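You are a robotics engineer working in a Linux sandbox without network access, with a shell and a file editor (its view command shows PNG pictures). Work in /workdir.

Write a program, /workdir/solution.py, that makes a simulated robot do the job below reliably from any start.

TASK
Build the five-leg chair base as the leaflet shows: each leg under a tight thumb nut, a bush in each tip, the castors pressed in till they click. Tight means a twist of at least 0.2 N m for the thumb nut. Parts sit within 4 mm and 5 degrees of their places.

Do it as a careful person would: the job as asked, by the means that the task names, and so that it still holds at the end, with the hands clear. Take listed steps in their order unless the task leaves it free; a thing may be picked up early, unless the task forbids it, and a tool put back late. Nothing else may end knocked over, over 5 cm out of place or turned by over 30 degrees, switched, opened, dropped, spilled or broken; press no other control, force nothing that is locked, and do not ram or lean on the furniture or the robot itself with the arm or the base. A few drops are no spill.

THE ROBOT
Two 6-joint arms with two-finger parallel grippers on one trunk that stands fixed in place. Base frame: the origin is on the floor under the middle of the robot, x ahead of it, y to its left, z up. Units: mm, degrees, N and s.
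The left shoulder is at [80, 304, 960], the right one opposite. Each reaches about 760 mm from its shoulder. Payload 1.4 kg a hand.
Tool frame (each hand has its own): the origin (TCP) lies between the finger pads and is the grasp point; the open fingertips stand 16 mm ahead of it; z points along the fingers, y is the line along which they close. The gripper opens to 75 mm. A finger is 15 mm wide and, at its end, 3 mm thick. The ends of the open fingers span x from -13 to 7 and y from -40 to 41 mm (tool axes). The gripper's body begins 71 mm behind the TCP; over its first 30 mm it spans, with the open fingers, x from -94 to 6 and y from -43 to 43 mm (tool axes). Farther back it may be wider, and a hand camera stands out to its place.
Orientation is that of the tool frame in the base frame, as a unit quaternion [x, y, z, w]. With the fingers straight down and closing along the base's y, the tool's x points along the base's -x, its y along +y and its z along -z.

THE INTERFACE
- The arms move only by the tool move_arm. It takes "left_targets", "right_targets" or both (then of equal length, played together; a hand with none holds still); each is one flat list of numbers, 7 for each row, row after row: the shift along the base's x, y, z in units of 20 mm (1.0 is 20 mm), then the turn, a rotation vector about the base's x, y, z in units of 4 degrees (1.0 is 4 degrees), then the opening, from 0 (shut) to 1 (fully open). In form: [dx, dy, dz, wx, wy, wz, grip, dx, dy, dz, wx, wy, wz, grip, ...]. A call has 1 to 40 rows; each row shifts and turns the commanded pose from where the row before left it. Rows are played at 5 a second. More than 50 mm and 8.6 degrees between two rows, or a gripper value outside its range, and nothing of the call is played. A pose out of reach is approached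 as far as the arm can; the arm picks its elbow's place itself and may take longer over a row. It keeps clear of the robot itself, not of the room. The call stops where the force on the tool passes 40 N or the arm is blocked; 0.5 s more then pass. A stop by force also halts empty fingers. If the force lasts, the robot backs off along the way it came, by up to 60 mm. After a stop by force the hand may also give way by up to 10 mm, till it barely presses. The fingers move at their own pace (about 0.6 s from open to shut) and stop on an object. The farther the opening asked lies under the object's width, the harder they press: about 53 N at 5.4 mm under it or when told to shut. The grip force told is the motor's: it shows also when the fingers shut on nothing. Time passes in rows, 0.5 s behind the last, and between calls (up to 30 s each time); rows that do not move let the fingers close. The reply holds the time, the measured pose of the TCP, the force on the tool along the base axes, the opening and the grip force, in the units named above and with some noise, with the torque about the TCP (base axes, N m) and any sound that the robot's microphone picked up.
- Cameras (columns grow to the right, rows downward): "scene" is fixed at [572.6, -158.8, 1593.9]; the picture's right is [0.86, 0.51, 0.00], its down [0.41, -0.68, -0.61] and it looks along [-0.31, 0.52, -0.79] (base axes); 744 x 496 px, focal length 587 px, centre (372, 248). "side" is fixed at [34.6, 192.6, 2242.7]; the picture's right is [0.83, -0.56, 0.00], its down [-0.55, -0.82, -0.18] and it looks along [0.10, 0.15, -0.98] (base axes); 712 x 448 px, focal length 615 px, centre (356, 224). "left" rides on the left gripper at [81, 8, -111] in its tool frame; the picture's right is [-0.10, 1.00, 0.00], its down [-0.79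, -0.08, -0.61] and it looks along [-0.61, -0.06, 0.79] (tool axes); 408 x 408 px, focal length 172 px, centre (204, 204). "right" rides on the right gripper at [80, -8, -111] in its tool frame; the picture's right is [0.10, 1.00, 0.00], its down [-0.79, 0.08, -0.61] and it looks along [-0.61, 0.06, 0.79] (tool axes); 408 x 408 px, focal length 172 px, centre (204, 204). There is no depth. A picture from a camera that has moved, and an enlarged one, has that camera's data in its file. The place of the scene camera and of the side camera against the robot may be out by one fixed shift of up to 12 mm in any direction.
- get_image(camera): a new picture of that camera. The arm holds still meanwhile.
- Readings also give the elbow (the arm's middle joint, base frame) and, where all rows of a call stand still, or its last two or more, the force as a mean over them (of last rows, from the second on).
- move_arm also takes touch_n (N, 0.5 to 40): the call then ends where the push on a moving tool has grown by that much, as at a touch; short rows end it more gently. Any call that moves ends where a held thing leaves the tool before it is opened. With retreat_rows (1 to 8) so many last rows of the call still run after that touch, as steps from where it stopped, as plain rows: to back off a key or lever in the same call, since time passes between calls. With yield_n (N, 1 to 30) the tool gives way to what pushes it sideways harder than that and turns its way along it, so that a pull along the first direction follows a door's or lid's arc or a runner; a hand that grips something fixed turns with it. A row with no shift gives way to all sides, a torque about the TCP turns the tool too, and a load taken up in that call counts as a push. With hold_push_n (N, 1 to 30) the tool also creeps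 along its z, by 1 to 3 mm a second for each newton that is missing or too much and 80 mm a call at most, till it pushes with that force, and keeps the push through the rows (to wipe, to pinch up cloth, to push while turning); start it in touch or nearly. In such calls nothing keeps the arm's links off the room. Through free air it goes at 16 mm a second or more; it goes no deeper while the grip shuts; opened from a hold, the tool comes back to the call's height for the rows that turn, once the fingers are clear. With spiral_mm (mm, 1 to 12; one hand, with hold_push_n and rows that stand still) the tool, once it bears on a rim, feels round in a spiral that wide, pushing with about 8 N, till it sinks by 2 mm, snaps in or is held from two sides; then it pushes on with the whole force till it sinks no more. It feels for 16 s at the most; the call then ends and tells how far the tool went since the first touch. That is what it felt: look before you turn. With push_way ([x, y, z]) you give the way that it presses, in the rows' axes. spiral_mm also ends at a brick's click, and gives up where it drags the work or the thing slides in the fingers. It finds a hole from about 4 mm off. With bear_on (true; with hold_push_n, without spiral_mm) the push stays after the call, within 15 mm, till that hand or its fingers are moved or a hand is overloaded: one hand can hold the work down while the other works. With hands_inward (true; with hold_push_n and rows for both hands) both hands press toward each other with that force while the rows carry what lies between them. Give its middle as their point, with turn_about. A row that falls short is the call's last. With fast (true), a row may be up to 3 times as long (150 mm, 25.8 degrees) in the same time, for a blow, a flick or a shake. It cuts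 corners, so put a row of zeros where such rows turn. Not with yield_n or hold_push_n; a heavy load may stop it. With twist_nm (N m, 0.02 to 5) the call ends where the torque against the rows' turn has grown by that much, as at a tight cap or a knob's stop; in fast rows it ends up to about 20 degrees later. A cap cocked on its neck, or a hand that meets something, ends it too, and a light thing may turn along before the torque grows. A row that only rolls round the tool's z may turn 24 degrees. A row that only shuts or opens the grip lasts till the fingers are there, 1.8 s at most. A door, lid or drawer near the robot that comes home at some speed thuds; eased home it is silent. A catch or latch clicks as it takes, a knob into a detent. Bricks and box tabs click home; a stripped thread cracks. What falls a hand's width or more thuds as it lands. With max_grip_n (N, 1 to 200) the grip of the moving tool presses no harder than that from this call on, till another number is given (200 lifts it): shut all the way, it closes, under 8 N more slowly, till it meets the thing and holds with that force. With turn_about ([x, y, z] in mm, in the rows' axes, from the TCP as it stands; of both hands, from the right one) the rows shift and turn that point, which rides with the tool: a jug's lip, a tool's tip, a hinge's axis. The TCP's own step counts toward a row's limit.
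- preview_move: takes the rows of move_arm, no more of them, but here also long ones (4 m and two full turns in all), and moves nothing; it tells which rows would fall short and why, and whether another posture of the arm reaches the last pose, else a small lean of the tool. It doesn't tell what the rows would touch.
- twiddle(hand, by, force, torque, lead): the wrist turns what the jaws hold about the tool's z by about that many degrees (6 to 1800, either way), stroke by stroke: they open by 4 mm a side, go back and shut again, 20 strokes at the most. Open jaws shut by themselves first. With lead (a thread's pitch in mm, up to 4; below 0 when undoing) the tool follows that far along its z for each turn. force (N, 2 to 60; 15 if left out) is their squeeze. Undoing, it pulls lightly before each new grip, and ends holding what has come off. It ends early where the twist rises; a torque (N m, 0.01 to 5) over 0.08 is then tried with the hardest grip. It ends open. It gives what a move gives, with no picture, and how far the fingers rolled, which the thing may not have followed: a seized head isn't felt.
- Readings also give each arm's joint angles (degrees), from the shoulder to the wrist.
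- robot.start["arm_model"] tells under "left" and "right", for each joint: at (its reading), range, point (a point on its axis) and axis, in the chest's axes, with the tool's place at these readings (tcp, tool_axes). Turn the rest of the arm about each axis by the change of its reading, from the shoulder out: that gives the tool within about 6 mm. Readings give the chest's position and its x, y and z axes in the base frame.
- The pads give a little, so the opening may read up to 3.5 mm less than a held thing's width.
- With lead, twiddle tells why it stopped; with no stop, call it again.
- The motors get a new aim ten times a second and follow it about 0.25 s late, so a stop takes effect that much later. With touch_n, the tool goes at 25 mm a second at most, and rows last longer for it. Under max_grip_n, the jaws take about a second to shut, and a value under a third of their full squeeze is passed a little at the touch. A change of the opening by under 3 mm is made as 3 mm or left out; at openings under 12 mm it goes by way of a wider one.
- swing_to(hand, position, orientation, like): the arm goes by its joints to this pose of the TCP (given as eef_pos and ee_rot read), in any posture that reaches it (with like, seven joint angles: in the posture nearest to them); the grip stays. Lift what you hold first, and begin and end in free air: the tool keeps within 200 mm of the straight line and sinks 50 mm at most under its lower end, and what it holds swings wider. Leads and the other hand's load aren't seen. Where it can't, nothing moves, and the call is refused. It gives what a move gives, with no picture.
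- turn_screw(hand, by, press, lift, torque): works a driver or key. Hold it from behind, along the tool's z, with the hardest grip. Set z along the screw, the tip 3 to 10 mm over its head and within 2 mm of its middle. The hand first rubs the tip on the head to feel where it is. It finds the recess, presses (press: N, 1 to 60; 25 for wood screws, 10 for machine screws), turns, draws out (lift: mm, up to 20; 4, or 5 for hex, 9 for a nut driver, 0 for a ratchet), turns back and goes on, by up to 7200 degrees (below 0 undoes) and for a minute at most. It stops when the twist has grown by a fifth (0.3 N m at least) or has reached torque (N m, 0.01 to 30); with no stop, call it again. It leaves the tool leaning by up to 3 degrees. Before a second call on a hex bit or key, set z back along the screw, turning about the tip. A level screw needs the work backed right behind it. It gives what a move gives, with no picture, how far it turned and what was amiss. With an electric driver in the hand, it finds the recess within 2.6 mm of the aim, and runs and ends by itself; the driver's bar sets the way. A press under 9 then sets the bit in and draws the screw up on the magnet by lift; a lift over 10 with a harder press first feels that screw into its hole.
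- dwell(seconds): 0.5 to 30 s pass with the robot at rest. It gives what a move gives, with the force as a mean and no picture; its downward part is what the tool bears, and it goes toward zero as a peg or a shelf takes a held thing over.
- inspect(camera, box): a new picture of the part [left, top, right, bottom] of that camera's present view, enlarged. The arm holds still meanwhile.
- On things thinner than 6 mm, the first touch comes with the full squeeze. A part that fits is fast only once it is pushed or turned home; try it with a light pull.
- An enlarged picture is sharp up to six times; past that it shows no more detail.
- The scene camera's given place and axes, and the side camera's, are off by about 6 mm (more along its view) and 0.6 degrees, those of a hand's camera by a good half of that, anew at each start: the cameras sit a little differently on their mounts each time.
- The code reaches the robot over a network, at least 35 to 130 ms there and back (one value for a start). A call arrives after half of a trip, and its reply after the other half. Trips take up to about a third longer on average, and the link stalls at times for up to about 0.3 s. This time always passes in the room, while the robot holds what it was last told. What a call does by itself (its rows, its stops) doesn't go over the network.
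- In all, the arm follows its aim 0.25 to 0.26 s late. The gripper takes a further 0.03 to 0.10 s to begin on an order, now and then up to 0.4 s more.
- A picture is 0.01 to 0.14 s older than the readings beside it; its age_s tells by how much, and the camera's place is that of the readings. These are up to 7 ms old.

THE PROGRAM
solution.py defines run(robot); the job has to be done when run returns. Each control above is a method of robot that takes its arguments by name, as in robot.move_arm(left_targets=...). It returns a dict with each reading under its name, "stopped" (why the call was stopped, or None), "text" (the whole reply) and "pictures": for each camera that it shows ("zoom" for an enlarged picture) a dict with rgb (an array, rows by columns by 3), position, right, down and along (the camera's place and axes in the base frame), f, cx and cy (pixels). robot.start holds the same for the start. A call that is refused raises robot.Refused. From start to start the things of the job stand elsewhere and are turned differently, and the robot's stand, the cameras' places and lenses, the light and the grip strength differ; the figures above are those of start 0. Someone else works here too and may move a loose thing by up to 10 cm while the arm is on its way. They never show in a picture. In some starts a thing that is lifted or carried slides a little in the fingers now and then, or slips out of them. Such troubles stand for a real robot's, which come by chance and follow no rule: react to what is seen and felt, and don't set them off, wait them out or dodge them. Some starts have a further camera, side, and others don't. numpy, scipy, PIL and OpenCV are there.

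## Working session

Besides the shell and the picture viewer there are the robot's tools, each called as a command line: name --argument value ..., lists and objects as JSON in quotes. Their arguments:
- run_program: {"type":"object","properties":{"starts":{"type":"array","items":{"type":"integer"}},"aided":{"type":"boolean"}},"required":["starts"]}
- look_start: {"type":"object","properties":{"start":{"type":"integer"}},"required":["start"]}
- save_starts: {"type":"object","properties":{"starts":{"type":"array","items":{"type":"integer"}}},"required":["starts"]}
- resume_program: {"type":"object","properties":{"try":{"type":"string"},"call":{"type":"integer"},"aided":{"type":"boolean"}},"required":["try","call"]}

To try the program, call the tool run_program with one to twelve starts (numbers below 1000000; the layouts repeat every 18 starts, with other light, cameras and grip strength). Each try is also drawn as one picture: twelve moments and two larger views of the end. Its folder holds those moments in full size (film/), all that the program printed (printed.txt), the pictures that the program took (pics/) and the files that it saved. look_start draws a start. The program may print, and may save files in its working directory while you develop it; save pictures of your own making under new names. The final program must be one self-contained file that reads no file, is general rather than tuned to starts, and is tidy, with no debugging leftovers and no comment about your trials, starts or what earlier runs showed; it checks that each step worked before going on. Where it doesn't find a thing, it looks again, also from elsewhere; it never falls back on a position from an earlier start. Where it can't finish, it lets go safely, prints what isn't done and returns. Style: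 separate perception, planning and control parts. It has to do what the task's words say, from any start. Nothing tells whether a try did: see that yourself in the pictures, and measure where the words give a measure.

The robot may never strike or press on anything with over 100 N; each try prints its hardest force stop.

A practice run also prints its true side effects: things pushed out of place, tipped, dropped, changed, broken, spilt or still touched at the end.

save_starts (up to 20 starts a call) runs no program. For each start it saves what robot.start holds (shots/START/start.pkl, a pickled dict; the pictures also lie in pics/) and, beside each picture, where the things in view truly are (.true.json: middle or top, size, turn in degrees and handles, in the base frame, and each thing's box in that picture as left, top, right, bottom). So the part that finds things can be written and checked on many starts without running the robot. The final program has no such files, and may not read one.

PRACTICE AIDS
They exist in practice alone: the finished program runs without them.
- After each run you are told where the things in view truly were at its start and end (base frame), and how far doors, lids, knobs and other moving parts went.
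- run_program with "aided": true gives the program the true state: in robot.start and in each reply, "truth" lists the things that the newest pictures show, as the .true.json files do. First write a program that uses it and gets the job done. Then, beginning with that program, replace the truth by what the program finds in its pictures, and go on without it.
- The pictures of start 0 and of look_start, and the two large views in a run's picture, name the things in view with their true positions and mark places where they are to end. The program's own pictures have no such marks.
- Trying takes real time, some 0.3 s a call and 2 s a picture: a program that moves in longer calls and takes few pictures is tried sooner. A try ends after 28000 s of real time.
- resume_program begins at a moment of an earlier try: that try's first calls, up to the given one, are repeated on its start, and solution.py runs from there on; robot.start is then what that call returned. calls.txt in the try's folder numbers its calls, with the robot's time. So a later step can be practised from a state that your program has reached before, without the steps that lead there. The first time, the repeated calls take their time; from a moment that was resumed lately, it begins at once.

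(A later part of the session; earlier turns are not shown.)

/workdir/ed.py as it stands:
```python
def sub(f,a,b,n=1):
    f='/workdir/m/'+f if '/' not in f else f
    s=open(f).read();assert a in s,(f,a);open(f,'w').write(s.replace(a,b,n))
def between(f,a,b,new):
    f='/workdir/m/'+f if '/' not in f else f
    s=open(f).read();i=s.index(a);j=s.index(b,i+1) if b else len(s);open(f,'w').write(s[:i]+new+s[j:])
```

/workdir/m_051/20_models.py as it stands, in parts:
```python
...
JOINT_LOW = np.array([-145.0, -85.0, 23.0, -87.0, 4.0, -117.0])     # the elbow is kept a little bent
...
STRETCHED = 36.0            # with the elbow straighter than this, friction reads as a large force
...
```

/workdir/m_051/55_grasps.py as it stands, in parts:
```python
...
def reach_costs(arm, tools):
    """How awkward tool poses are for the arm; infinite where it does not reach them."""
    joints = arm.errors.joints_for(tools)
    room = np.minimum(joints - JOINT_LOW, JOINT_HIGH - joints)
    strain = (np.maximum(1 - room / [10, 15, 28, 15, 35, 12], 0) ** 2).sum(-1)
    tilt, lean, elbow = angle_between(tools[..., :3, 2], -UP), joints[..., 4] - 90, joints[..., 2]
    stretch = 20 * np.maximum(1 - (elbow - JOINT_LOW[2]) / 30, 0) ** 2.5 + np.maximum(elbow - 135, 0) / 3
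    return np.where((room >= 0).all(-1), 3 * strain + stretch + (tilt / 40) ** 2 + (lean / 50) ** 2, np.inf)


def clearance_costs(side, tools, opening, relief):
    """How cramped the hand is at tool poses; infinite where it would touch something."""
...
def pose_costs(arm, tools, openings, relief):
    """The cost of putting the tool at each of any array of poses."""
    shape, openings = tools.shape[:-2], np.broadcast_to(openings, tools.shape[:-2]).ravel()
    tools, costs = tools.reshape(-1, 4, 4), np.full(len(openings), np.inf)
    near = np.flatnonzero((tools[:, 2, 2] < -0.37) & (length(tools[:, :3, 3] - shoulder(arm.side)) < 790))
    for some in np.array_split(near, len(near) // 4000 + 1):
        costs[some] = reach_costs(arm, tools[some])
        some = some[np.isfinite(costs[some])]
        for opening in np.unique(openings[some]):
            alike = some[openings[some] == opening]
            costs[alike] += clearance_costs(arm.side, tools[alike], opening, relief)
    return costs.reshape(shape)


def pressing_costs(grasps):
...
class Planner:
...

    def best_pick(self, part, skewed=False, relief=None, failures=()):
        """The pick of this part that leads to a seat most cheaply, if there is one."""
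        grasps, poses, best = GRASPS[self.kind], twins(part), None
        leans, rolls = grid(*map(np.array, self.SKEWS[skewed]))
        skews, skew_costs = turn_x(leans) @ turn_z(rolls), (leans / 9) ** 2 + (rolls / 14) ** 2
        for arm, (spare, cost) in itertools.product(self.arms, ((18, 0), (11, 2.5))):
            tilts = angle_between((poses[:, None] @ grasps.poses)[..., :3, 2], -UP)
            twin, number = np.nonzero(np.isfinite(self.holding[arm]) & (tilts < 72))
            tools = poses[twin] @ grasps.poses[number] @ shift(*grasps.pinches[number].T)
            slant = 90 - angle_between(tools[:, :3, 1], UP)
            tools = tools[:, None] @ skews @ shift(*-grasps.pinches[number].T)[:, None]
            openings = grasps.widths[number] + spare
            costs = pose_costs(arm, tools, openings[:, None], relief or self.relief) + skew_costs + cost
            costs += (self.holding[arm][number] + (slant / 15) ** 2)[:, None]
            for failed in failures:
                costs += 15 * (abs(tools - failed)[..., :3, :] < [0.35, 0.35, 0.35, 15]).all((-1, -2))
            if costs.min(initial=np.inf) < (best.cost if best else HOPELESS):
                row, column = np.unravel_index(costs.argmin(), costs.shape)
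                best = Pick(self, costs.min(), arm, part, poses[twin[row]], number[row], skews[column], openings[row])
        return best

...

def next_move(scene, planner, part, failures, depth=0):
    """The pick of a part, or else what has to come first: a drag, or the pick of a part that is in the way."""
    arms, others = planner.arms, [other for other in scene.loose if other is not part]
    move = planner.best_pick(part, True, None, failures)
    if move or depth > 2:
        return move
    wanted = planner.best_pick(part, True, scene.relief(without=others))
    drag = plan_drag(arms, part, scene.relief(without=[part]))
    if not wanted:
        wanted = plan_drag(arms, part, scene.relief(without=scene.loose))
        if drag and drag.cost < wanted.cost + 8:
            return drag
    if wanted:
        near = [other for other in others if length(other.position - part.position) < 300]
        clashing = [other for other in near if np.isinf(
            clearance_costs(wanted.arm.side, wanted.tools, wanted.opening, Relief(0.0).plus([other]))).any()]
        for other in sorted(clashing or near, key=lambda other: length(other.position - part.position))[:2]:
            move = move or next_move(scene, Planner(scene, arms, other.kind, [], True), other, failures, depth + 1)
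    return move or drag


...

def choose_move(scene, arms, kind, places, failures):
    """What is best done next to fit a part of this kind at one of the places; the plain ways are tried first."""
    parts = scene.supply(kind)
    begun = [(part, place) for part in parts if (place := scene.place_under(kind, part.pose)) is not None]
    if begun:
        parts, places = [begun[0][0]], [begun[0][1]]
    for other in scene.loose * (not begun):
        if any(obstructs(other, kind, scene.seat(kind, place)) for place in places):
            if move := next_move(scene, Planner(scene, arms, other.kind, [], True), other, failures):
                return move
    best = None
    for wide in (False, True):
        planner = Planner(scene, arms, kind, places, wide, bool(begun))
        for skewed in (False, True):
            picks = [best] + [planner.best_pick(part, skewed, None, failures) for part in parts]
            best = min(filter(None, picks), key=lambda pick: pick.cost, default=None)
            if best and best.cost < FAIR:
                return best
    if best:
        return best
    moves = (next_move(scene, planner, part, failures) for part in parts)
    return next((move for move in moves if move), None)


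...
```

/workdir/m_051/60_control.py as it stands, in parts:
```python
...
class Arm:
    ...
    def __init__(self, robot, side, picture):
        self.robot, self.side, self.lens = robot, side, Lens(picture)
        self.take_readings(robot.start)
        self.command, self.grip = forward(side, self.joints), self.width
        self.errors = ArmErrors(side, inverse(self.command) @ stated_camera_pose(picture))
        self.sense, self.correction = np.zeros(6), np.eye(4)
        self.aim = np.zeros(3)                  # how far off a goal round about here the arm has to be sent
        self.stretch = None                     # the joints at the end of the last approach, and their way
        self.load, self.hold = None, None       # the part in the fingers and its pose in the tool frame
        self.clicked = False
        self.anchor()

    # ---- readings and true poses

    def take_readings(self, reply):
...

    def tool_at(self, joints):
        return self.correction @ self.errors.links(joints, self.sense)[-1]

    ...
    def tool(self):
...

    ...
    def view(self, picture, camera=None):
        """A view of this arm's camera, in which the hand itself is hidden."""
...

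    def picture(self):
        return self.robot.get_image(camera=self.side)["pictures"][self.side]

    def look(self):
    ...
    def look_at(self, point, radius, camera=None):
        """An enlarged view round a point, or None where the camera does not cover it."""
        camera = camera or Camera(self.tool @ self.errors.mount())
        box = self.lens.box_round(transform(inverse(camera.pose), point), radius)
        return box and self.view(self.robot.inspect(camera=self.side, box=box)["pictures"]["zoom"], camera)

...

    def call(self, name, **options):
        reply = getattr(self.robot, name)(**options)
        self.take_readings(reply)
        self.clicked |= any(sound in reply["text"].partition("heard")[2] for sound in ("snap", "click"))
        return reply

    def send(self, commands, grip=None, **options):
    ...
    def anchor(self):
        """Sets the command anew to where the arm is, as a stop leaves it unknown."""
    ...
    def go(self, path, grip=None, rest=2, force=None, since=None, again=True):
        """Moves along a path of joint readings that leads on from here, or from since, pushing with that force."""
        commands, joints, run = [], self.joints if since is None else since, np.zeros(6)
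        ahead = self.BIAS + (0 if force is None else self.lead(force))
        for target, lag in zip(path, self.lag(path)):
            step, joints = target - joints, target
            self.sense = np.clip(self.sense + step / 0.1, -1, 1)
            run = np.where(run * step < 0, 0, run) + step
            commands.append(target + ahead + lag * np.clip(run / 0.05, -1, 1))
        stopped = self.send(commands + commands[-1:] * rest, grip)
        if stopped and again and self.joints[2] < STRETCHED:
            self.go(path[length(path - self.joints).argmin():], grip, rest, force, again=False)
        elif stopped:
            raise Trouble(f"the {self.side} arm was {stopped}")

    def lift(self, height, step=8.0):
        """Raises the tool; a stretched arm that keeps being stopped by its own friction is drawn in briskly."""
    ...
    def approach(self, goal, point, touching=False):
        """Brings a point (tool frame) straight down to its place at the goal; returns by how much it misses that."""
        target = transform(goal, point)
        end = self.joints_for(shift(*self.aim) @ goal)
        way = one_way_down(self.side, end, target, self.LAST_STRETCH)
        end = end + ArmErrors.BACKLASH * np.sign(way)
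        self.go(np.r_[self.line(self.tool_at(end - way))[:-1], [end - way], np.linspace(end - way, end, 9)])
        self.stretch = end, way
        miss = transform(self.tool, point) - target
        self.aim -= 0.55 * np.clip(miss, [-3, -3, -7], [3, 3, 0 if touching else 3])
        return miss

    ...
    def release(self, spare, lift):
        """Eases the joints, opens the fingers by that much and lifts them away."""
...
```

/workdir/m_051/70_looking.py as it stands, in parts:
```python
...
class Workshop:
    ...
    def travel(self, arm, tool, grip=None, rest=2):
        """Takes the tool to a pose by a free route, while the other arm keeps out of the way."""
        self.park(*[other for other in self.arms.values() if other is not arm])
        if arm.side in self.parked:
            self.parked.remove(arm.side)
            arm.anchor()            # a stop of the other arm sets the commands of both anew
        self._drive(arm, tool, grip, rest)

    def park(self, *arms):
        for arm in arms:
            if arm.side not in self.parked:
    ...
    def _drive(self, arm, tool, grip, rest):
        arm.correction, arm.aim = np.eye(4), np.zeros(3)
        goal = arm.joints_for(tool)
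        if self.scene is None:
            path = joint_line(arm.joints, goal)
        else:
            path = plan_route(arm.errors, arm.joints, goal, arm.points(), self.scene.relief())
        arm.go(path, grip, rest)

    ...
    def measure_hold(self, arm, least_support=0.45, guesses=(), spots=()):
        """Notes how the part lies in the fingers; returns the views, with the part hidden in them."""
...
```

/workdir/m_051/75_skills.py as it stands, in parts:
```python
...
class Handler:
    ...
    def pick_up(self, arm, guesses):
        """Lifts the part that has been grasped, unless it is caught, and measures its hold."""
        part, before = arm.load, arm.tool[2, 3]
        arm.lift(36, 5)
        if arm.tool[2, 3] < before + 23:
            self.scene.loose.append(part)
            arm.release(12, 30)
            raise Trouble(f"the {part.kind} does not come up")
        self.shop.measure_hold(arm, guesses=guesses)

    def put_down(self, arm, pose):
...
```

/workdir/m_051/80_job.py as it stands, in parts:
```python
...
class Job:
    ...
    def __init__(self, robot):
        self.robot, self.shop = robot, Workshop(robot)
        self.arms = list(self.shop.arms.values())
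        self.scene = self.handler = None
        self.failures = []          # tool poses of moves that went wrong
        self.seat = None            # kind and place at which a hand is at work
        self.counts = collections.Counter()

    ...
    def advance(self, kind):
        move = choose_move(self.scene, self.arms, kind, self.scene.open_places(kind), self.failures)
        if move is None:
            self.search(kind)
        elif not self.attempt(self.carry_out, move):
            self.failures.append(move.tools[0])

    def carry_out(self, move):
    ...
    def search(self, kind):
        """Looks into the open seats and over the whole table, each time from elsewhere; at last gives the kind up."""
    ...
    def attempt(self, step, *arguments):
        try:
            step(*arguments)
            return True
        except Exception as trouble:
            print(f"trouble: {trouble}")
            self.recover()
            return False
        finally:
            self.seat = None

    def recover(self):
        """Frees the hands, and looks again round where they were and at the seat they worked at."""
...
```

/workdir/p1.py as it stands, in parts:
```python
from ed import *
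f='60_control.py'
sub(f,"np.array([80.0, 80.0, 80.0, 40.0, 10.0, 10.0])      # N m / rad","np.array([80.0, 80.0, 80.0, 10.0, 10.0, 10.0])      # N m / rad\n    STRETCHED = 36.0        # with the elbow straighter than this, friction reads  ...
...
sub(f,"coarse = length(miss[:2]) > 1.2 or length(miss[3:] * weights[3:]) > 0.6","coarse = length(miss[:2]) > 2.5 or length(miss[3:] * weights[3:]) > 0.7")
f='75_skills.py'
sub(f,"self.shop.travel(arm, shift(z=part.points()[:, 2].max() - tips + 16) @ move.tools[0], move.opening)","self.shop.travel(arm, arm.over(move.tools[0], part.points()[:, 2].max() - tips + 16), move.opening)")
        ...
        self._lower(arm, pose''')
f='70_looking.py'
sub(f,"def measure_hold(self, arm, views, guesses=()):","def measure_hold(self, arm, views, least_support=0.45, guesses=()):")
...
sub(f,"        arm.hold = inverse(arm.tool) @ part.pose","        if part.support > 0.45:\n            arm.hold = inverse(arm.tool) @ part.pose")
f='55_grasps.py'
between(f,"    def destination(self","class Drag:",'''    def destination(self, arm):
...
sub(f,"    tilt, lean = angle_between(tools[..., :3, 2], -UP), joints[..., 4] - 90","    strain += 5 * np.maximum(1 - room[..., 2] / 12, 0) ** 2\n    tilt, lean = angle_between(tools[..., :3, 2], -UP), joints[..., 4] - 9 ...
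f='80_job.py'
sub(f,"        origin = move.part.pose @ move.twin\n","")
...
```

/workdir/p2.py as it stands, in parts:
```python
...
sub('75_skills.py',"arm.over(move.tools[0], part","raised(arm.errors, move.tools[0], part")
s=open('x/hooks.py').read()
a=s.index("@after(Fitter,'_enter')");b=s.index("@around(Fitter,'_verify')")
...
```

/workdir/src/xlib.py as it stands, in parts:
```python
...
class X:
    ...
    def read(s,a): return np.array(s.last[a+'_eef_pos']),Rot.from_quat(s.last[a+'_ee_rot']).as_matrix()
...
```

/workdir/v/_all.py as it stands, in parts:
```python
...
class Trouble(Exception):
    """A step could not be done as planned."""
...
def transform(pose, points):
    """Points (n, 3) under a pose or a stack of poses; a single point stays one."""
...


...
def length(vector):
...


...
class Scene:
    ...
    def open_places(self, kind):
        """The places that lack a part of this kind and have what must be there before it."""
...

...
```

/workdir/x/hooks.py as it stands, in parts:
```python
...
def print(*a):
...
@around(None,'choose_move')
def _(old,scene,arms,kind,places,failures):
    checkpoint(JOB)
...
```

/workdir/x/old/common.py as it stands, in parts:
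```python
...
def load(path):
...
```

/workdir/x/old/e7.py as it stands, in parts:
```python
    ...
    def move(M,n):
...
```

```bash
cd /workdir; for s in 72 74 78 80 82 85 86 88 89; do echo == $s; grep -E "^  press|occupant.*castor" runs/051_start$s/out.txt | cut -c1-170; done; sed -n 1,104p m/10_geometry.py | grep -nE "JOINT_LOW|JOINT_HIGH|STRETCHED"; grep -nE "STRETCHED =|JOINT_LOW =|^CASTOR|^BUSH|^LEG|^STUD|^CHANNEL|^SOCKET|^BOARD" m/*.py
```

```text
== 72
  press [-0.5 0.7 1.8] 10/842.5 15/841.9 21/839.4 -2/842.3
  occupant #1026 castor 4 0.95 home [0.2 -0.3 1.2 -0.0 -0.1 -1.0] 
  press [2.3 -1.0 0.7] 8/851.4 18/848.9 24/846.8 -1/852.0
  occupant #1057 castor 2 0.96 home [-0.2 0.1 1.6 0.0 0.0 -0.8] 
  press [0.8 -0.9 -0.2] 10/843.2 16/839.4 -1/844.9
  occupant #1092 castor 0 0.92 home [0.4 -0.0 0.8 -0.1 -0.2 0.3] 
  press [-0.3 -0.8 -1.2] 10/848.5 3/850.7 0/852.9 3/849.7 0/852.0 -1/852.2
  occupant #1145 castor 1 0.98 home [0.2 0.3 0.1 0.0 -0.2 -0.6] 
  occupant #1196 castor 3 0.95 NOT [0.0 0.7 2.8 0.3 0.4 -18.8] 
  press [0.5 2.4 1.4] 9/846.1 16/845.0 23/843.3 0/847.2
  occupant #1213 castor 3 0.92 home [-0.2 -0.1 1.2 0.6 -0.4 -0.6] 
  occupant #1216 castor 0 0.81 home [0.5 -0.4 1.2 -0.5 0.7 0.2] 
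  occupant #1219 castor 1 0.87 home [0.5 0.0 1.4 -0.2 -0.2 -0.5] 
  occupant #1222 castor 2 0.98 home [0.0 0.0 1.7 0.2 0.1 -0.6] 
  occupant #1225 castor 3 0.86 home [0.3 -0.5 1.4 0.4 -0.5 -0.4] 
  occupant #1228 castor 4 0.87 home [-0.5 -0.6 2.1 0.2 0.5 -0.8] 
== 74
  occupant #994 castor 2 0.97 NOT [0.3 0.1 2.4 -0.0 -0.1 31.7] 
  press [-0.3 0.2 0.1] 9/841.4 16/839.9 21/836.5 -3/841.8
  occupant #1012 castor 2 0.95 home [0.1 -0.5 1.2 -0.1 0.1 1.0] 
  press [0.5 1.4 0.9] 9/844.0 16/842.1 -1/844.7
  occupant #1065 castor 0 0.97 home [-0.2 0.4 0.5 -0.0 -0.2 0.3] 
  press [-1.2 -0.6 -0.3] 9/838.8 3/841.8 -1/843.7 4/839.9 -1/843.6 2/837.3 0/842.3 -2/842.5
  occupant #1133 castor 4 0.93 home [-1.5 -0.9 -0.1 0.7 -0.9 -0.3] 
  press [-0.7 0.5 1.1] 1/847.6 -2/848.3 3/845.9 -3/848.0 4/845.5 0/848.2 1/842.8 1/846.6 -2/847.1
  occupant #1191 castor 3 0.94 home [0.3 -0.3 1.1 -0.2 -0.3 0.4] 
  occupant #1233 castor 1 0.88 NOT [-0.5 -0.8 2.0 0.5 -0.3 74.2] 
  press [-3.7 0.6 0.1] 8/841.8 15/841.2 21/839.4 0/841.4
  occupant #1251 castor 1 0.85 home [-0.6 -0.1 0.9 0.6 -1.2 0.7] 
  occupant #1254 castor 0 0.88 home [-0.8 0.3 1.5 0.0 0.1 0.4] 
  occupant #1257 castor 1 0.82 home [-0.6 0.3 1.9 -0.3 -1.1 0.3] 
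  occupant #1260 castor 2 0.85 home [-1.4 -0.1 1.9 0.6 0.0 1.1] 
  occupant #1263 castor 3 0.85 home [-0.0 -0.9 1.5 0.0 0.2 0.2] 
  occupant #1266 castor 4 0.91 home [0.5 0.2 1.3 0.1 0.1 -0.7] 
== 78
  press [-0.5 0.3 0.1] 10/840.5 16/838.4 -2/841.2
  occupant #1999 castor 2 0.98 home [0.1 0.2 0.8 0.2 0.1 -0.5] 
  press [0.6 0.7 1.4] 11/840.3 17/839.4 22/835.9 -0/840.8
  occupant #2049 castor 4 0.96 home [0.2 -0.3 1.3 -0.1 -0.1 1.7] 
  occupant #2123 castor 1 0.18 NOT [0.2 0.2 14.2 0.3 -0.4 -31.0] 
  occupant #2126 castor 1 0.17 NOT [0.0 0.1 11.8 -0.0 0.1 -28.6] 
== 80
  occupant #1254 castor 0 0.96 NOT [0.1 -0.0 2.9 -0.0 0.1 36.3] 
  press [0.8 1.3 0.6] 10/846.1 17/845.1 22/843.5 -0/845.9
  occupant #1272 castor 0 0.97 home [-0.6 0.6 1.6 -0.3 0.1 2.1] 
  press [-0.3 0.0 0.5] 9/840.4 16/838.4 -0/840.5
  occupant #1331 castor 3 0.98 home [-0.1 0.4 0.6 -0.2 -0.1 -0.9] 
  occupant #1368 castor 4 0.95 NOT [0.4 -0.7 2.8 0.1 0.5 -47.3] 
  press [1.1 1.9 1.1] 9/840.8 15/840.2 20/837.9 24/833.3 -0/840.7
  occupant #1387 castor 4 0.82 home [-0.2 0.1 1.2 0.7 -1.0 1.3] 
  press [-0.2 -0.1 0.2] 1/842.5 -2/843.1 3/841.7 1/843.3 3/837.8 -1/841.1 -1/841.7
  occupant #1478 castor 1 0.90 home [0.5 -0.8 0.4 -0.3 0.2 -0.9] 
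  occupant #1481 castor 0 0.82 home [-1.2 0.1 1.8 0.4 0.3 2.4] 
  occupant #1484 castor 1 0.83 home [0.1 -0.9 1.4 -0.1 0.5 -1.0] 
  occupant #1487 castor 3 0.86 home [-0.4 0.7 1.3 -0.0 0.1 -0.8] 
  occupant #1490 castor 4 0.87 home [-0.6 0.8 1.2 -0.4 -1.3 0.7] 
== 82
  press [0.3 -0.4 1.7] 10/840.6 16/838.6 22/834.7 -0/842.4
  occupant #1101 castor 4 0.93 home [0.2 0.1 1.2 -0.1 0.0 -0.4] 
  press [-1.3 0.1 1.1] 8/845.2 17/843.3 21/839.3 27/833.5 -0/846.9
  occupant #1158 castor 1 0.95 home [-0.0 -0.7 1.0 -0.1 0.0 -1.0] 
  occupant #1236 castor 3 0.93 NOT [-0.2 0.1 1.7 -0.2 0.4 -14.9] 
  press [-1.9 -0.3 -0.6] 8/849.1 2/853.0 -0/855.8 2/849.6 1/853.7 -4/853.6
  occupant #1255 castor 3 0.95 home [0.7 0.4 -0.1 -0.4 0.2 1.6] 
  occupant #1316 castor 2 0.14 NOT [-0.1 -0.0 4.7 0.6 1.1 173.8] 
  occupant #1319 castor 2 0.10 NOT [0.0 0.2 15.2 -0.1 0.5 74.3] 
  occupant #1374 castor 2 0.12 NOT [-0.0 -0.2 5.6 0.3 -0.2 174.2] 
  occupant #1377 castor 2 0.11 NOT [0.6 0.3 20.3 0.2 1.5 99.2] 
  occupant #1752 castor 1 0.80 home [-1.3 -0.1 1.7 0.8 0.2 -0.8] 
  occupant #1755 castor 3 0.88 home [0.3 0.4 0.8 -0.0 0.2 1.4] 
  occupant #1758 castor 4 0.88 home [-0.6 0.3 1.3 0.1 0.2 -1.2] 
== 85
  press [-0.4 1.4 0.9] 9/842.9 18/841.4 24/839.9 -3/843.0
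  occupant #1132 castor 2 0.92 home [-0.8 -0.5 1.1 0.9 -0.1 0.3] 
  press [0.9 1.8 -0.5] 10/840.7 17/839.7 -1/840.3
  occupant #1182 castor 0 0.96 home [-0.2 0.4 0.4 -0.0 -0.2 -0.3] 
  press [0.2 1.5 -0.1] 10/831.6 3/831.5 0/832.8 -0/833.0
  occupant #1238 castor 4 0.96 home [0.5 0.3 0.7 -0.1 0.2 -0.2] 
  occupant #1297 castor 1 0.95 NOT [1.2 -0.8 2.1 0.3 -0.2 74.4] 
  occupant #1311 castor 1 0.85 NOT [0.2 0.2 3.8 -0.0 0.4 49.5] 
  press [-0.8 -1.4 1.9] 9/846.5 16/845.9 20/843.6 0/846.6
  occupant #1328 castor 1 0.79 home [0.1 -0.6 1.2 0.2 0.2 0.5] 
  occupant #1473 castor 3 0.92 NOT [-0.5 0.4 2.5 -0.4 -0.4 15.4] 
  press [3.7 -1.0 0.7] 10/833.4 3/834.7 -0/836.1 4/833.0 2/834.7 0/834.9
  occupant #1492 castor 3 0.90 NOT [1.2 -1.1 2.7 1.9 2.7 3.0] 
  occupant #1502 castor 3 0.83 home [-0.2 -0.8 2.1 -0.2 0.3 2.8] 
  occupant #1515 castor 0 0.89 home [-0.4 0.1 1.5 -0.5 -0.0 0.0] 
  occupant #1518 castor 1 0.82 home [-0.2 -0.2 1.4 -0.4 -0.2 0.1] 
  occupant #1521 castor 2 0.80 home [-1.2 0.0 1.8 0.3 0.1 0.2] 
  occupant #1524 castor 3 0.84 home [-0.0 -1.0 1.8 -0.3 0.3 2.9] 
  occupant #1527 castor 4 0.86 home [0.6 0.1 1.2 -0.2 0.3 -0.5] 
== 86
  occupant #1216 castor 0 0.97 NOT [-0.0 0.1 3.0 0.1 -0.1 41.1] 
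  press [-1.5 0.6 1.0] 9/849.4 16/846.8 -3/850.9
  occupant #1234 castor 0 0.98 home [0.1 -0.4 1.4 0.1 -0.2 1.0] 
  press [0.2 -0.5 1.7] 10/843.9 16/842.0 21/837.9 -1/845.8
  occupant #1299 castor 3 1.00 home [0.4 -0.1 1.0 0.3 0.0 -0.2] 
  press [-35.6 -4.8 2.6] 9/846.5 1/849.7 -1/852.8 1/849.2 0/853.0 -1/844.0 -1/852.4 -0/833.2 1/849.6 3/850.4
  occupant #1367 castor 2 0.76 NOT [1.1 0.9 1.1 4.4 1.7 168.0] 
  occupant #1377 castor 2 0.85 NOT [0.5 -0.5 1.7 -0.1 0.1 -14.1] 
  occupant #1380 castor 2 0.83 NOT [0.1 0.5 1.5 -0.1 0.2 -14.0] 
  press [-42.1 -7.5 1.8] 1/855.0 -0/856.2 1/852.6 1/855.9 1/852.8 1/855.9 2/843.7 2/854.7 7/854.2
  occupant #1411 castor 2 0.77 NOT [-1.8 -0.4 3.2 -5.6 -2.3 168.3] 
  occupant #1421 castor 2 0.89 NOT [0.4 -0.4 1.6 -0.0 0.1 -14.0] 
  occupant #1424 castor 2 0.84 NOT [-0.1 0.5 1.9 -0.3 0.4 -13.8] 
  press [-1.6 2.1 2.0] 11/848.9 2/851.6 0/853.8 3/851.1 -0/853.6 3/848.9 1/853.6 2/840.9 3/852.7 3/838.7 2/852.2 6/839.0 0/851.8 8/846.2 0/852.2 3/853.9
  occupant #1465 castor 2 0.97 NOT [0.4 0.1 0.3 0.1 0.1 -13.4] 
  occupant #1475 castor 2 0.88 NOT [0.4 -0.5 1.7 -0.0 0.1 -13.6] 
  occupant #1478 castor 2 0.82 NOT [-0.1 0.7 2.1 -0.2 0.4 -13.6] 
  press [-46.5 -11.9 2.7] 1/855.5 -0/856.4 3/853.3 -0/856.1 4/852.2 0/855.9 5/845.6 2/854.7 9/854.1
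  occupant #1521 castor 2 0.92 home [0.2 0.2 0.6 0.1 0.1 -13.3] 
  occupant #1524 castor 2 0.84 home [-0.6 0.9 2.3 -0.1 0.1 -13.3] 
  press [-28.5 -6.7 3.2] 1/854.9 0/855.9 2/852.9 -0/855.9 2/852.6 1/855.8 6/847.7 0/855.7 8/855.5
  occupant #1567 castor 2 0.40 NOT [-1.2 1.4 6.2 -0.1 0.5 -1.2] 
  occupant #1582 castor 2 0.39 home [-0.6 0.4 -2.3 -0.0 -0.1 -7.6] 
  occupant #1585 castor 2 0.82 home [-0.3 0.8 1.6 -0.3 0.3 -13.2] 
  press [-7.0 4.0 1.0] 9/849.8 3/852.4 1/854.7 3/851.6 -0/854.9 0/853.1 -1/855.4 -5/854.4 -3/856.5 -3/846.7 0/855.0 -5/847.3 -2/854.6 2/848.9 -1/854.0 2/855.0
  occupant #1635 castor 2 0.88 home [0.2 -0.4 2.5 0.1 -0.2 -12.7] 
  occupant #1638 castor 2 0.78 NOT [-1.9 1.5 1.2 -0.2 -0.1 -12.9] 
  press [-3.4 1.2 -0.0] 8/845.2 14/842.1 21/838.8 3/845.4 -0/847.5 3/845.4 -0/847.7 7/837.4 2/846.7 7/845.7 0/847.2 8/840.9 0/846.5 1/848.2
  occupant #1675 castor 2 0.47 home [-0.8 0.2 -1.0 -0.2 -1.2 -10.2] 
  occupant #1685 castor 2 0.91 home [-0.1 0.2 1.8 0.1 -0.1 -12.3] 
  occupant #1688 castor 2 0.79 NOT [-2.0 1.8 1.2 -0.1 -0.3 -12.5] 
  press [-11.2 -1.9 1.8] 8/855.0 3/858.7 0/860.0 2/857.4 1/859.9 1/856.3 -0/860.1 -3/859.1 -3/861.5 4/855.0 0/860.4 4/856.4 -4/859.9 0/851.8 -3/858.3 3/860.1
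  occupant #1726 castor 2 0.34 home [-0.3 1.3 -0.7 -0.4 0.8 -2.2] 
  occupant #1736 castor 2 0.39 home [-0.7 0.7 -0.0 -0.1 -0.2 -5.3] 
  occupant #1739 castor 2 0.81 NOT [-2.3 2.1 1.2 -0.3 -0.2 -12.3] 
== 88
  occupant #1049 castor 1 0.96 NOT [0.2 0.1 2.1 -0.1 -0.1 41.9] 
  press [-0.1 1.5 0.5] 9/843.8 16/842.6 25/841.4 31/839.9 0/844.3
  occupant #1066 castor 1 0.91 home [1.2 -0.1 1.2 -0.1 0.3 0.7] 
  press [0.5 0.2 0.4] 10/840.5 17/840.0 23/837.6 -1/840.6
  occupant #1117 castor 4 0.97 home [-0.2 0.6 0.2 -0.0 -0.0 -0.7] 
  occupant #1153 castor 0 0.95 NOT [0.6 -0.5 3.2 0.3 0.6 -47.4] 
  press [1.9 0.8 1.3] 8/844.4 15/843.9 22/842.6 7/843.4 2/845.6 8/841.1 2/843.7 0/844.2
  occupant #1176 castor 0 0.87 home [-0.1 0.1 1.7 0.1 -0.4 1.5] 
  press [0.3 0.4 0.5] 11/837.0 4/838.6 -1/840.0 2/837.3 -0/838.9 -1/839.0
  occupant #1249 castor 3 0.94 home [0.5 0.2 0.3 -0.1 0.1 -1.0] 
  press [-0.6 -0.5 1.1] 10/835.7 4/837.7 0/839.3 5/835.8 0/837.8 -2/838.0
  occupant #1333 castor 2 0.96 home [0.3 0.0 1.1 -0.1 -0.1 0.3] 
  occupant #1336 castor 0 0.82 home [-0.6 -0.1 2.0 -0.2 -1.1 1.3] 
  occupant #1339 castor 1 0.82 home [-0.5 0.0 2.1 0.2 0.2 0.6] 
  occupant #1342 castor 2 0.84 home [0.9 0.1 1.8 -0.2 0.3 0.4] 
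  occupant #1345 castor 3 0.89 home [0.5 -0.0 1.4 -0.0 0.0 -1.2] 
  occupant #1348 castor 4 0.86 home [-0.3 0.3 1.5 0.1 0.1 -0.7] 
== 89
  press [0.5 -0.6 1.1] 11/841.2 15/839.3 22/835.5 -0/842.6
  occupant #989 castor 0 0.98 home [0.3 0.2 0.1 0.0 0.1 0.1] 
  press [0.4 -0.4 0.9] 10/844.5 16/844.1 22/842.5 -1/844.3
  occupant #1044 castor 1 0.98 home [-0.1 0.1 0.7 -0.1 -0.1 -0.3] 
  press [-0.9 -0.3 0.9] 10/841.9 17/840.1 -0/842.8
  occupant #1096 castor 3 0.96 home [0.5 0.9 1.6 -0.6 -0.0 -0.3] 
  press [-1.0 -0.5 -0.2] 10/838.1 2/840.7 -0/842.2 4/838.4 -1/841.9 2/837.0 -2/840.6 -1/840.9
  occupant #1156 castor 4 0.95 home [0.1 0.1 1.1 -0.2 -0.3 0.1] 
  press [-7.2 17.5 23.7] 10/846.7 16/845.8 16/845.7 15/845.6 16/845.6 16/845.1 16/844.4 -13/873.4
  occupant #1215 castor 2 0.91 home [-0.4 -1.8 1.3 1.2 -1.7 0.6] 
  occupant #1228 castor 0 0.91 home [0.2 -0.1 2.1 0.1 0.3 0.1] 
  occupant #1231 castor 1 0.88 home [-0.8 -0.2 1.7 -0.0 -0.0 -0.3] 
  occupant #1234 castor 2 0.55 NOT [-0.1 0.9 0.7 1.0 1.2 5.0] 
  occupant #1237 castor 2 0.81 home [-0.3 0.9 1.8 0.1 -0.6 0.1] 
  occupant #1240 castor 3 0.82 home [-0.6 -0.4 1.6 0.6 0.1 -0.1] 
  occupant #1243 castor 4 0.85 home [0.1 -0.7 1.9 0.1 0.2 -0.2] 
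m/20_models.py:6:BOARD_HALF = np.array([205.0, 450.0])
m/20_models.py:7:BOARD_THICKNESS = 9.0
m/20_models.py:11:STUD_RADIUS = 58.0          # from the middle of the hub
m/20_models.py:12:STUD_TOP = 60.0
m/20_models.py:14:CHANNEL_FLOOR = 26.0
m/20_models.py:15:LEG_HEIGHT = 22.0
m/20_models.py:16:LEG_HOLE, LEG_SOCKET = -60.7, 69.3
m/20_models.py:17:SOCKET_RADIUS = STUD_RADIUS - LEG_HOLE + LEG_SOCKET
m/20_models.py:19:BUSH_BODY, BUSH_HEIGHT = 16.0, 22.0
m/20_models.py:20:CASTOR_STEM = 21.2
m/20_models.py:21:CASTOR_AXLE = np.array([16.8, 0.0, 30.7])
m/20_models.py:264:JOINT_LOW = np.array([-145.0, -85.0, 23.0, -87.0, 4.0, -117.0])     # the elbow is kept a little bent
m/20_models.py:266:STRETCHED = 36.0            # with the elbow straighter than this, friction reads as a large force
```

```bash
cd /workdir; cat > e4.py <<'EOF'
from ed import *
# ---- D, C: mishaps and stalls
sub('60_control.py','''        self.clicked = False
        self.anchor()
''','''        self.clicked = False
        self.venture, self.mishaps = None, []   # the tool pose that it is at work at, and those where work failed
        self.stall = 0.0                        # the elbow's reading at which its own friction has stopped it
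        self.anchor()
''')
sub('60_control.py','''    def picture(self):
        return self.robot.get_image(camera=self.side)["pictures"][self.side]
''','''    def picture(self):
        return self.listen(self.robot.get_image(camera=self.side))["pictures"][self.side]
''')
sub('60_control.py','''self.view(self.robot.inspect(camera=self.side, box=box)["pictures"]["zoom"], camera)''','''self.view(self.listen(self.robot.inspect(camera=self.side, box=box))["pictures"]["zoom"], camera)''')
sub('60_control.py','''    def call(self, name, **options):
        reply = getattr(self.robot, name)(**options)
        self.take_readings(reply)
        self.clicked |= any(sound in reply["text"].partition("heard")[2] for sound in ("snap", "click"))
        return reply
''','''    def call(self, name, **options):
        reply = self.listen(getattr(self.robot, name)(**options))
        self.take_readings(reply)
        return reply
''')
sub('60_control.py','''    def tool_at(self, joints):''','''    def listen(self, reply):
        self.clicked |= any(sound in reply["text"].partition("heard")[2] for sound in ("snap", "click"))
        return reply

    def tool_at(self, joints):''')
sub('60_control.py','''        if stopped and again and self.joints[2] < STRETCHED:
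            self.go(path[length(path - self.joints).argmin():], grip, rest, force, again=False)
        elif stopped:
            raise Trouble(f"the {self.side} arm was {stopped}")
''','''        if stopped and self.joints[2] < STRETCHED:
            if again:
                return self.go(path[length(path - self.joints).argmin():], grip, rest, force, again=False)
            self.stall = max(self.stall, min(self.joints[2], 31))
        if stopped:
            raise Trouble(f"the {self.side} arm was {stopped}")
        return None
''')
sub('60_control.py','''        target = transform(goal, point)
        end = self.joints_for''','''        target, self.venture = transform(goal, point), goal
        end = self.joints_for''')
sub('70_looking.py','''        self._drive(arm, tool, grip, rest)

''','''        self._drive(arm, tool, grip, rest)
        arm.venture = tool

''')
sub('70_looking.py','''        arm.correction, arm.aim = np.eye(4), np.zeros(3)''','''        arm.correction, arm.aim, arm.venture = np.eye(4), np.zeros(3), None''')
sub('55_grasps.py','''    stretch = 20 * np.maximum(1 - (elbow - JOINT_LOW[2]) / 30, 0) ** 2.5 + np.maximum(elbow - 135, 0) / 3
''','''    stretch = 20 * np.maximum(1 - (elbow - JOINT_LOW[2]) / 30, 0) ** 2.5 + np.maximum(elbow - 135, 0) / 3
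    stretch += 25 * (elbow < arm.stall + 6)
''')
sub('55_grasps.py','''            costs[alike] += clearance_costs(arm.side, tools[alike], opening, relief)
''','''            costs[alike] += clearance_costs(arm.side, tools[alike], opening, relief)
        for mishap in arm.mishaps:
            costs[some] += 8 * (abs(tools[some] - mishap)[:, :3] < [0.35, 0.35, 0.35, 25]).all((1, 2))
''')
sub('55_grasps.py','''def best_pick(self, part, skewed=False, relief=None, failures=()):''','''def best_pick(self, part, skewed=False, relief=None):''')
sub('55_grasps.py','''            for failed in failures:
                costs += 15 * (abs(tools - failed)[..., :3, :] < [0.35, 0.35, 0.35, 15]).all((-1, -2))
''','')
s=open('m/55_grasps.py').read()
s=s.replace('def next_move(scene, planner, part, failures, depth=0)','def next_move(scene, planner, part, depth=0)').replace('best_pick(part, True, None, failures)','best_pick(part, True)').replace('other, failures, depth + 1)','other, depth + 1)').replace('def choose_move(scene, arms, kind, places, failures)','def choose_move(scene, arms, kind, places)').replace('other, failures):','other):').replace('best_pick(part, skewed, None, failures)','best_pick(part, skewed)').replace('next_move(scene, planner, part, failures)','next_move(scene, planner, part)')
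assert 'failures' not in s
open('m/55_grasps.py','w').write(s)
sub('80_job.py','''        self.failures = []          # tool poses of moves that went wrong
''','')
sub('80_job.py','''self.scene.open_places(kind), self.failures)
        if move is None:
            self.search(kind)
        elif not self.attempt(self.carry_out, move):
            self.failures.append(move.tools[0])
''','''self.scene.open_places(kind))
        if move is None:
            self.search(kind)
        else:
            self.attempt(self.carry_out, move)
''')
sub('80_job.py','''            step(*arguments)
            return True
        except Exception as trouble:
            print(f"trouble: {trouble}")
            self.recover()
            return False
''','''            step(*arguments)
        except Exception as trouble:
            print(f"trouble: {trouble}")
            for arm in self.arms:
                arm.mishaps += [] if arm.venture is None else [arm.venture]
            self.recover()
''')
sub('x/hooks.py','places,failures','places',9)
# ---- F
sub('75_skills.py','''        arm.lift(36, 5)
        if arm.tool[2, 3] < before + 23:
            self.scene.loose.append(part)
            arm.release(12, 30)
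            raise Trouble(f"the {part.kind} does not come up")
        self.shop.measure_hold(arm, guesses=guesses)
''','''        for height in (36, 30):
            arm.lift(height, 5)
            if arm.tool[2, 3] > before + 23:
                return self.shop.measure_hold(arm, guesses=guesses)
        self.scene.loose.append(part)
        arm.release(12, 30)
        raise Trouble(f"the {part.kind} does not come up")
''')
EOF
python e4.py; sed -n 255,330p m/20_models.py; python tr.py 051_start89 1160-1216 | cut -c1-200 | head -60
```

```text
    def solids(self):
        return [(self.pose @ pose, half, is_round) for pose, half, is_round in self.shape.solids]


# =============================================================================
# Model of the arms
# =============================================================================

MIRROR = {"left": -1, "right": 1}
JOINT_LOW = np.array([-145.0, -85.0, 23.0, -87.0, 4.0, -117.0])     # the elbow is kept a little bent
JOINT_HIGH = np.array([145.0, 116.0, 172.0, 87.0, 176.0, 117.0])
STRETCHED = 36.0            # with the elbow straighter than this, friction reads as a large force
UPPER_ARM, FOREARM, WRIST_LINK = 264.0, (-60.0, 245.0), 74.0
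WRIST_TO_TCP = np.array([44.0, 0.0, 166.3])
FINGERTIP = 16.0
FULL_OPENING = 75.0
FINGERS_DOWN = turn_y(180)


def shoulder(side):
    return np.array([60.0, -300.0 * MIRROR[side], 960.0])


def link_poses(side, joints):
    """Poses of the six links and of the tool for one or many sets of joint angles."""
    q, mirror = np.moveaxis(np.asarray(joints, float), -1, 0), MIRROR[side]
    steps = [shift(*shoulder(side)) @ turn_z(mirror * q[0]),
             shift(20) @ turn_y(q[1]),
             shift(z=UPPER_ARM) @ turn_y(q[2]),
             shift(FOREARM[0], 0, FOREARM[1]) @ turn_y(q[3]),
             shift(z=WRIST_LINK) @ turn_x(mirror * (q[4] - 90)),
             turn_z(mirror * q[5]),
             shift(*WRIST_TO_TCP)]
    return list(itertools.accumulate(steps, np.matmul))


def forward(side, joints):
    return link_poses(side, joints)[-1]


def backward(side, tool):
    """Joint angles for one or many tool poses; where the arm is too short, it is stretched toward them."""
    mirror = MIRROR[side]
    wrist = transform(tool, -WRIST_TO_TCP) - shoulder(side)
    swing = heading(wrist)
    local = turn_z(-swing) @ tool
    lean = -np.degrees(np.arcsin(np.clip(local[..., 1, 2], -1, 1)))
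    pitch = np.degrees(np.arctan2(local[..., 0, 2], local[..., 2, 2])) % 360
    roll = heading((inverse(turn_y(pitch) @ turn_x(lean)) @ local)[..., :3, 0])
    out = length(wrist[..., :2]) - 20 - WRIST_LINK * np.sin(np.radians(pitch))
    up = wrist[..., 2] - WRIST_LINK * np.cos(np.radians(pitch))
    forearm = np.hypot(*FOREARM)
    cos = (out ** 2 + up ** 2 - UPPER_ARM ** 2 - forearm ** 2) / (2 * UPPER_ARM * forearm)
    bend = np.arccos(np.clip(cos, -1, 1))
    lift = np.degrees(np.arctan2(out, up)
                      - np.arctan2(forearm * np.sin(bend), UPPER_ARM + forearm * np.cos(bend)))
    elbow = np.degrees(bend + np.arctan2(-FOREARM[0], FOREARM[1]))
    return np.stack([mirror * swing, lift, elbow, pitch - lift - elbow,
                     90 + mirror * lean, mirror * roll], -1)


def within_limits(joints):
    """Joint angles that can be held and leave the tool as nearly as may be where these put it."""
    too_straight = np.maximum(JOINT_LOW[2] - joints[..., 2:3], 0)
    return np.clip(joints + too_straight * [0, -0.49, 1, -0.51, 0, 0], JOINT_LOW, JOINT_HIGH)


def joint_axes(side, links):
    mirror = MIRROR[side]
    columns = [(2, mirror), (1, 1), (1, 1), (1, 1), (0, mirror), (2, mirror)]
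    return np.array([sign * link[..., :3, column] for link, (column, sign) in zip(links, columns)])


def jacobian(side, joints, point=None):
    """Shift of a point on the tool (mm) and turn of the tool (degrees) for a degree of each joint."""
    links = link_poses(side, joints)
```

```bash
cd /workdir; python - <<'EOF'
from ed import *
sub('55_grasps.py','[:, :3] < [0.35, 0.35, 0.35, 25])','[:, :2] < [0.35, 0.35, 0.35, 20])')
sub('80_job.py','''            print(f"trouble: {trouble}")
            for arm in self.arms:
                arm.mishaps += [] if arm.venture is None else [arm.venture]
            self.recover()
        finally:
            self.seat = None
''','''            self.note(trouble)
            self.recover()
        finally:
            self.seat = None

    def note(self, trouble):
        print(f"trouble: {trouble}")
        for arm in self.arms:
            arm.mishaps += [] if arm.venture is None else [arm.venture]
''')
sub('80_job.py','''                print(f"trouble: {trouble}")
        raise''','''                self.note(trouble)
        raise''')
EOF
cat jl.py; grep -n -A22 "^CK 115[0-9]" runs/051_start89/out.txt | cut -c1-200; python jl.py 051_start89 1198 1213
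```

```text
import pickle,sys,numpy as np,glob
np.set_printoptions(precision=1,suppress=True,linewidth=250)
d=glob.glob('runs/'+sys.argv[1]+'*')[0];log=pickle.load(open(d+'/log.pkl','rb'));base=int(sys.argv[4]) if len(sys.argv)>4 else 0
s=sys.argv[5] if len(sys.argv)>5 else 'left'
for n in range(int(sys.argv[2]),int(sys.argv[3])+1):
    name,k,r=log[n-base]
    if 'time_s' not in r or name in('get_image','inspect'): print(n,name);continue
    t=np.reshape(k.get(s+'_targets',np.zeros(7)),(-1,7))
    print(n,len(t),'d',(t[:,:6].sum(0)*[20,20,20,4,4,4]),'p',np.array(r[s+'_eef_pos']),'q',np.array(r[s+'_joint angles']),'F',np.round(r[s+'_contact_force']).astype(int),(r['stopped'] or '')[15:50])
397:CK 1156 t2470 cpu255
398-MOVE Pick castor [ 639 -145  772] t35 114/0.74 c17 r t56 J5+9 J6-3 el91 op67
399-  recheck #1161 True 0.78 [0.5 0.6 0.2 0.1 0.3 -0.7] 
400-  lower #1162 [0.1 -0.5 0.1]
401-  grasp w50.1/48.6 [2.3 -0.0 0.3 -0.0 1.6 -0.0]
402-  held #1166 0.89 [-3.4 -2.3 2.3 3.3 -0.2 5.1] tilt33
403-  dest 2 [242. 208. 802.] t0 r t21 J5-9 J6-19 el64
404-  held #1171 0.92 [-0.0 -0.1 0.2 0.1 0.0 -0.2] tilt1
405-  seat #1171 2 corr [-1.0 -1.0 -0.6] off [2.7 -2.3 43.1] cam[-0.3 0.4 -0.6 0.0 -0.1 -0.0] hub 0.75[-0.5 -0.1 0.0 0.0] leg 0.90[0.1 -0.9 0.0 -0.4] bush 0.76[-0.1 -0.1 0.0 0.0]
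406-  held #1175 0.94 [0.0 0.0 0.0 -0.0 0.1 -0.1] tilt1
407-  seat #1175 2 corr [-0.7 -0.7 -0.4] off [-1.3 -2.4 43.6] cam[-0.1 0.3 -0.4 0.1 0.0 -0.0] hub 0.76[0.0 0.4 0.0 0.0] leg 0.89[0.1 -0.5 0.0 -0.3] bush 0.77[-0.1 0.2 0.0 0.0]
408-  held #1179 0.91 [0.0 0.0 0.1 -0.0 0.1 -0.1] tilt0
409-  seat #1179 2 corr [-1.2 -0.7 -1.2] off [0.4 1.4 50.1] cam[-0.6 0.5 -1.2 -0.1 -0.2 -0.0] hub 0.67[-0.1 -0.2 0.0 -0.0] leg 0.71[0.0 -0.8 0.0 -0.2] bush 0.73[-0.2 -0.5 0.0 0.0]
410-  lower #1181 [0.6 -1.0 -1.3] [-0.5 -1.1 -0.0]
411-  held #1184 0.95 [-0.6 -0.2 -0.5 0.2 -1.5 -0.1] tilt1
412-  held #1187 0.88 [0.6 0.4 0.2 -0.5 1.2 0.0] tilt1
413-  peck #1187 IN aside [-0.1 -0.7] at [-0.6 -1.8 23.2] h 17.8 7.8 end [-1.0 -1.5] Fz1 el62 
414-  sink #1189 h-0.5 [-1.4 -2.1 -0.2 -0.3 -0.0] Fz3
415-  !! move_arm #1197 None ['heard: snap']
416-  press [-7.2 17.5 23.7] 10/846.7 16/845.8 16/845.7 15/845.6 16/845.6 16/845.1 16/844.4 -13/873.4
417-PRINT #1205 trouble: the hub does not show
418-  occupant #1215 castor 2 0.91 home [-0.4 -1.8 1.3 1.2 -1.7 0.6] 
419-survey #1225 1 missing [0, 0, 0, 0] weak []
1198 1 d [0. 0. 0. 0. 0. 0.] p [ 198.3  490.6 1010.1] q [-54.4  -1.9   0.   99.   78.7  88.8  -2.6] F [1 2 0] 
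1199 1 d [0. 0. 0. 0. 0. 0.] p [ 198.3  490.5 1010.1] q [-54.4  -1.9   0.   99.   78.7  88.8  -2.6] F [1 1 0] 
1200 1 d [0. 0. 0. 0. 0. 0.] p [ 198.3  490.5 1010.1] q [-54.4  -1.9   0.   99.   78.7  88.8  -2.6] F [0 1 1] 
1201 1 d [0. 0. 0. 0. 0. 0.] p [ 198.2  490.5 1010.1] q [-54.4  -1.9   0.   99.   78.7  88.8  -2.6] F [1 2 0] 
1202 1 d [0. 0. 0. 0. 0. 0.] p [ 198.2  490.5 1010.1] q [-54.4  -1.9   0.   99.   78.7  88.8  -2.6] F [1 2 0] 
1203 get_image
1204 inspect
1205 get_image
1206 1 d [0. 0. 0. 0. 0. 0.] p [ 198.2  490.4 1010. ] q [-54.4  -1.9   0.   99.   78.7  88.8  -2.6] F [1 0 0] 
1207 1 d [0. 0. 0. 0. 0. 0.] p [ 198.2  490.4 1010. ] q [-54.4  -1.9   0.   99.1  78.8  88.8  -2.6] F [1 1 1] 
1208 1 d [0. 0. 0. 0. 0. 0.] p [ 198.1  490.4 1010. ] q [-54.4  -1.9   0.   99.1  78.8  88.8  -2.6] F [0 0 1] 
1209 1 d [0. 0. 0. 0. 0. 0.] p [ 198.   490.2 1010. ] q [-54.4  -1.9   0.   99.1  78.8  88.8  -2.6] F [1 0 0] 
1210 get_image
1211 get_image
1212 1 d [0. 0. 0. 0. 0. 0.] p [ 198.7  489.8 1010. ] q [-54.2  -1.9   0.   99.1  78.7  88.8  -2.7] F [-1 -1 -4] 
1213 20 d [   3.2 -342.2  -48.    15.4    4.6  -79.3] p [203.7 150.3 970.6] q [ 55.8  -1.1   0.  109.5  77.2 109.3  28.8] F [0 1 3] 
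```

```bash
cd /workdir; python jl.py 051_start89 1186 1202 0 right; python - <<'EOF'
import pickle
L=pickle.load(open('/workdir/runs/051_start89/log.pkl','rb'))
import re
for n in (1191,1192,1193,1196,1197,1198):
    print(n,[l for l in L[n][2]['text'].split('\n') if not re.match(r'(left_|right_|chest|time_s)',l)])
EOF
```

```text
1186 get_image
1187 inspect
1188 3 d [ 2.3 -8.2  4.1  1.4  0.9  1.4] p [241.5 181.  849. ] q [ 68.   48.6   0.   65.8  44.4  81.2 -18.6] F [ 4 11  3] 
1189 3 d [ -3.9  -1.8 -13.1  -1.6   0.8  -0.2] p [240.1 181.2 848.1] q [ 68.2  48.6   0.   65.8  44.4  81.2 -18.5] F [-1 -1  3] 
1190 14 d [-17.3  19.7   4.6  -0.3  -0.5 -60.6] p [220.3 194.2 848.6] q [ 72.9  53.    0.   57.2  53.3 103.   42.9] F [ -3 -14  -2] 
1191 8 d [ 16.1 -16.9 -30.3  -3.5  -1.1  -1.2] p [224.1 193.3 846.7] q [ 72.6  53.2   0.   57.4  53.  103.4  42.9] F [-2 -2 10] 
1192 8 d [  8.  -14.9 -26.3  -3.6  -0.7  -1. ] p [224.7 193.  845.8] q [ 72.6  53.2   0.   57.5  52.9 103.5  42.9] F [-4  0 16] 
1193 8 d [  7.1 -16.3 -25.3  -3.6  -0.6  -0.9] p [224.8 193.  845.7] q [ 72.6  53.2   0.   57.5  52.9 103.5  42.9] F [-3  2 16] 
1194 8 d [  6.1 -17.8 -24.4  -3.6  -0.6  -0.8] p [224.8 193.  845.6] q [ 72.6  53.2   0.   57.5  52.9 103.5  42.9] F [-3  2 15] 
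1195 9 d [  5.2 -19.  -23.2  -3.6  -0.5  -0.7] p [224.8 193.  845.6] q [ 72.6  53.2   0.   57.5  52.9 103.5  42.9] F [-4  2 16] 
1196 7 d [  5.1 -25.5 -27.4  -4.5  -0.5  -0.7] p [224.  192.3 845.1] q [ 72.6  52.9   0.   58.3  52.3 103.4  42.9] F [-3  4 16] 
1197 7 d [  3.5 -27.1 -25.4  -4.5  -0.5  -0.6] p [223.7 192.1 844.4] q [ 72.9  52.4   0.   59.4  51.5 104.3  43.7] F [-4  6 16] 
1198 8 d [-48.7 139.8 193.   28.9   4.6   6.2] p [215.6 214.6 873.4] q [ 73.2  68.2   0.   22.1  76.4 101.4  47.9] F [  0 -14 -13] 
1199 3 d [-1.4 20.8 36.6  0.4  3.2  0.6] p [216.1 214.5 875. ] q [ 73.3  68.8   0.   20.5  77.4 101.5  47.9] F [  0 -12 -12] 
1200 2 d [ -2.9  -0.9 -10.1  -1.8   0.   -4.5] p [206.  220.3 853. ] q [ 74.4  69.2   0.   24.6  73.7 101.7  50.5] F [  1 -10 -15] 
1201 3 d [-10.1   6.  -22.   -0.2   0.5  -1.4] p [201.1 225.8 872.8] q [ 75.5  69.3   0.   20.1  76.3 103.   50.3] F [6 6 0] 
1202 9 d [ -8.4 -20.   78.6   1.2  -1.6   1.2] p [196.5 235.8 893.7] q [ 76.6  67.3   0.   19.7  75.1 104.4  50.4] F [ 3  1 -5] 
1191 ["right joints allow a turn about the tool's z of: [70.0, -60.0]", 'stops so far: 3']
1192 ["right hand out of reach, approached as far as the arm can: row 1 (row 1: the arm would meet the robot's body; short by 7.0 mm and 1.0 degrees)", "right joints allow a turn about the tool's z of: [0.0, -60.0]", 'stops so far: 3']
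1193 ["right hand out of reach, approached as far as the arm can: row 1 (row 1: the arm would meet the robot's body; short by 31.0 mm and 4.0 degrees)", "right joints allow a turn about the tool's z of: [0.0, -60.0]", 'stops so far: 3']
1196 ["right hand out of reach, approached as far as the arm can: row 5 (row 5: the arm would meet the robot's body; short by 36.0 mm and 4.0 degrees)", "right joints allow a turn about the tool's z of: [0.0, -60.0]", 'stops so far: 3']
1197 ["right hand out of reach, approached as far as the arm can: row 5 (row 5: the arm would meet the robot's body; short by 32.0 mm and 4.0 degrees)", "right joints allow a turn about the tool's z of: [0.0, -60.0]", 'heard: snap', 'stops so far: 3']
1198 ["right hand out of reach, approached as far as the arm can: row 5 (row 5: the arm can't take that pose from this posture; short by 9.0 mm and 1.0 degrees)", "right joints allow a turn about the tool's z of: [0.0, 0.0]", 'stops so far: 3']
```

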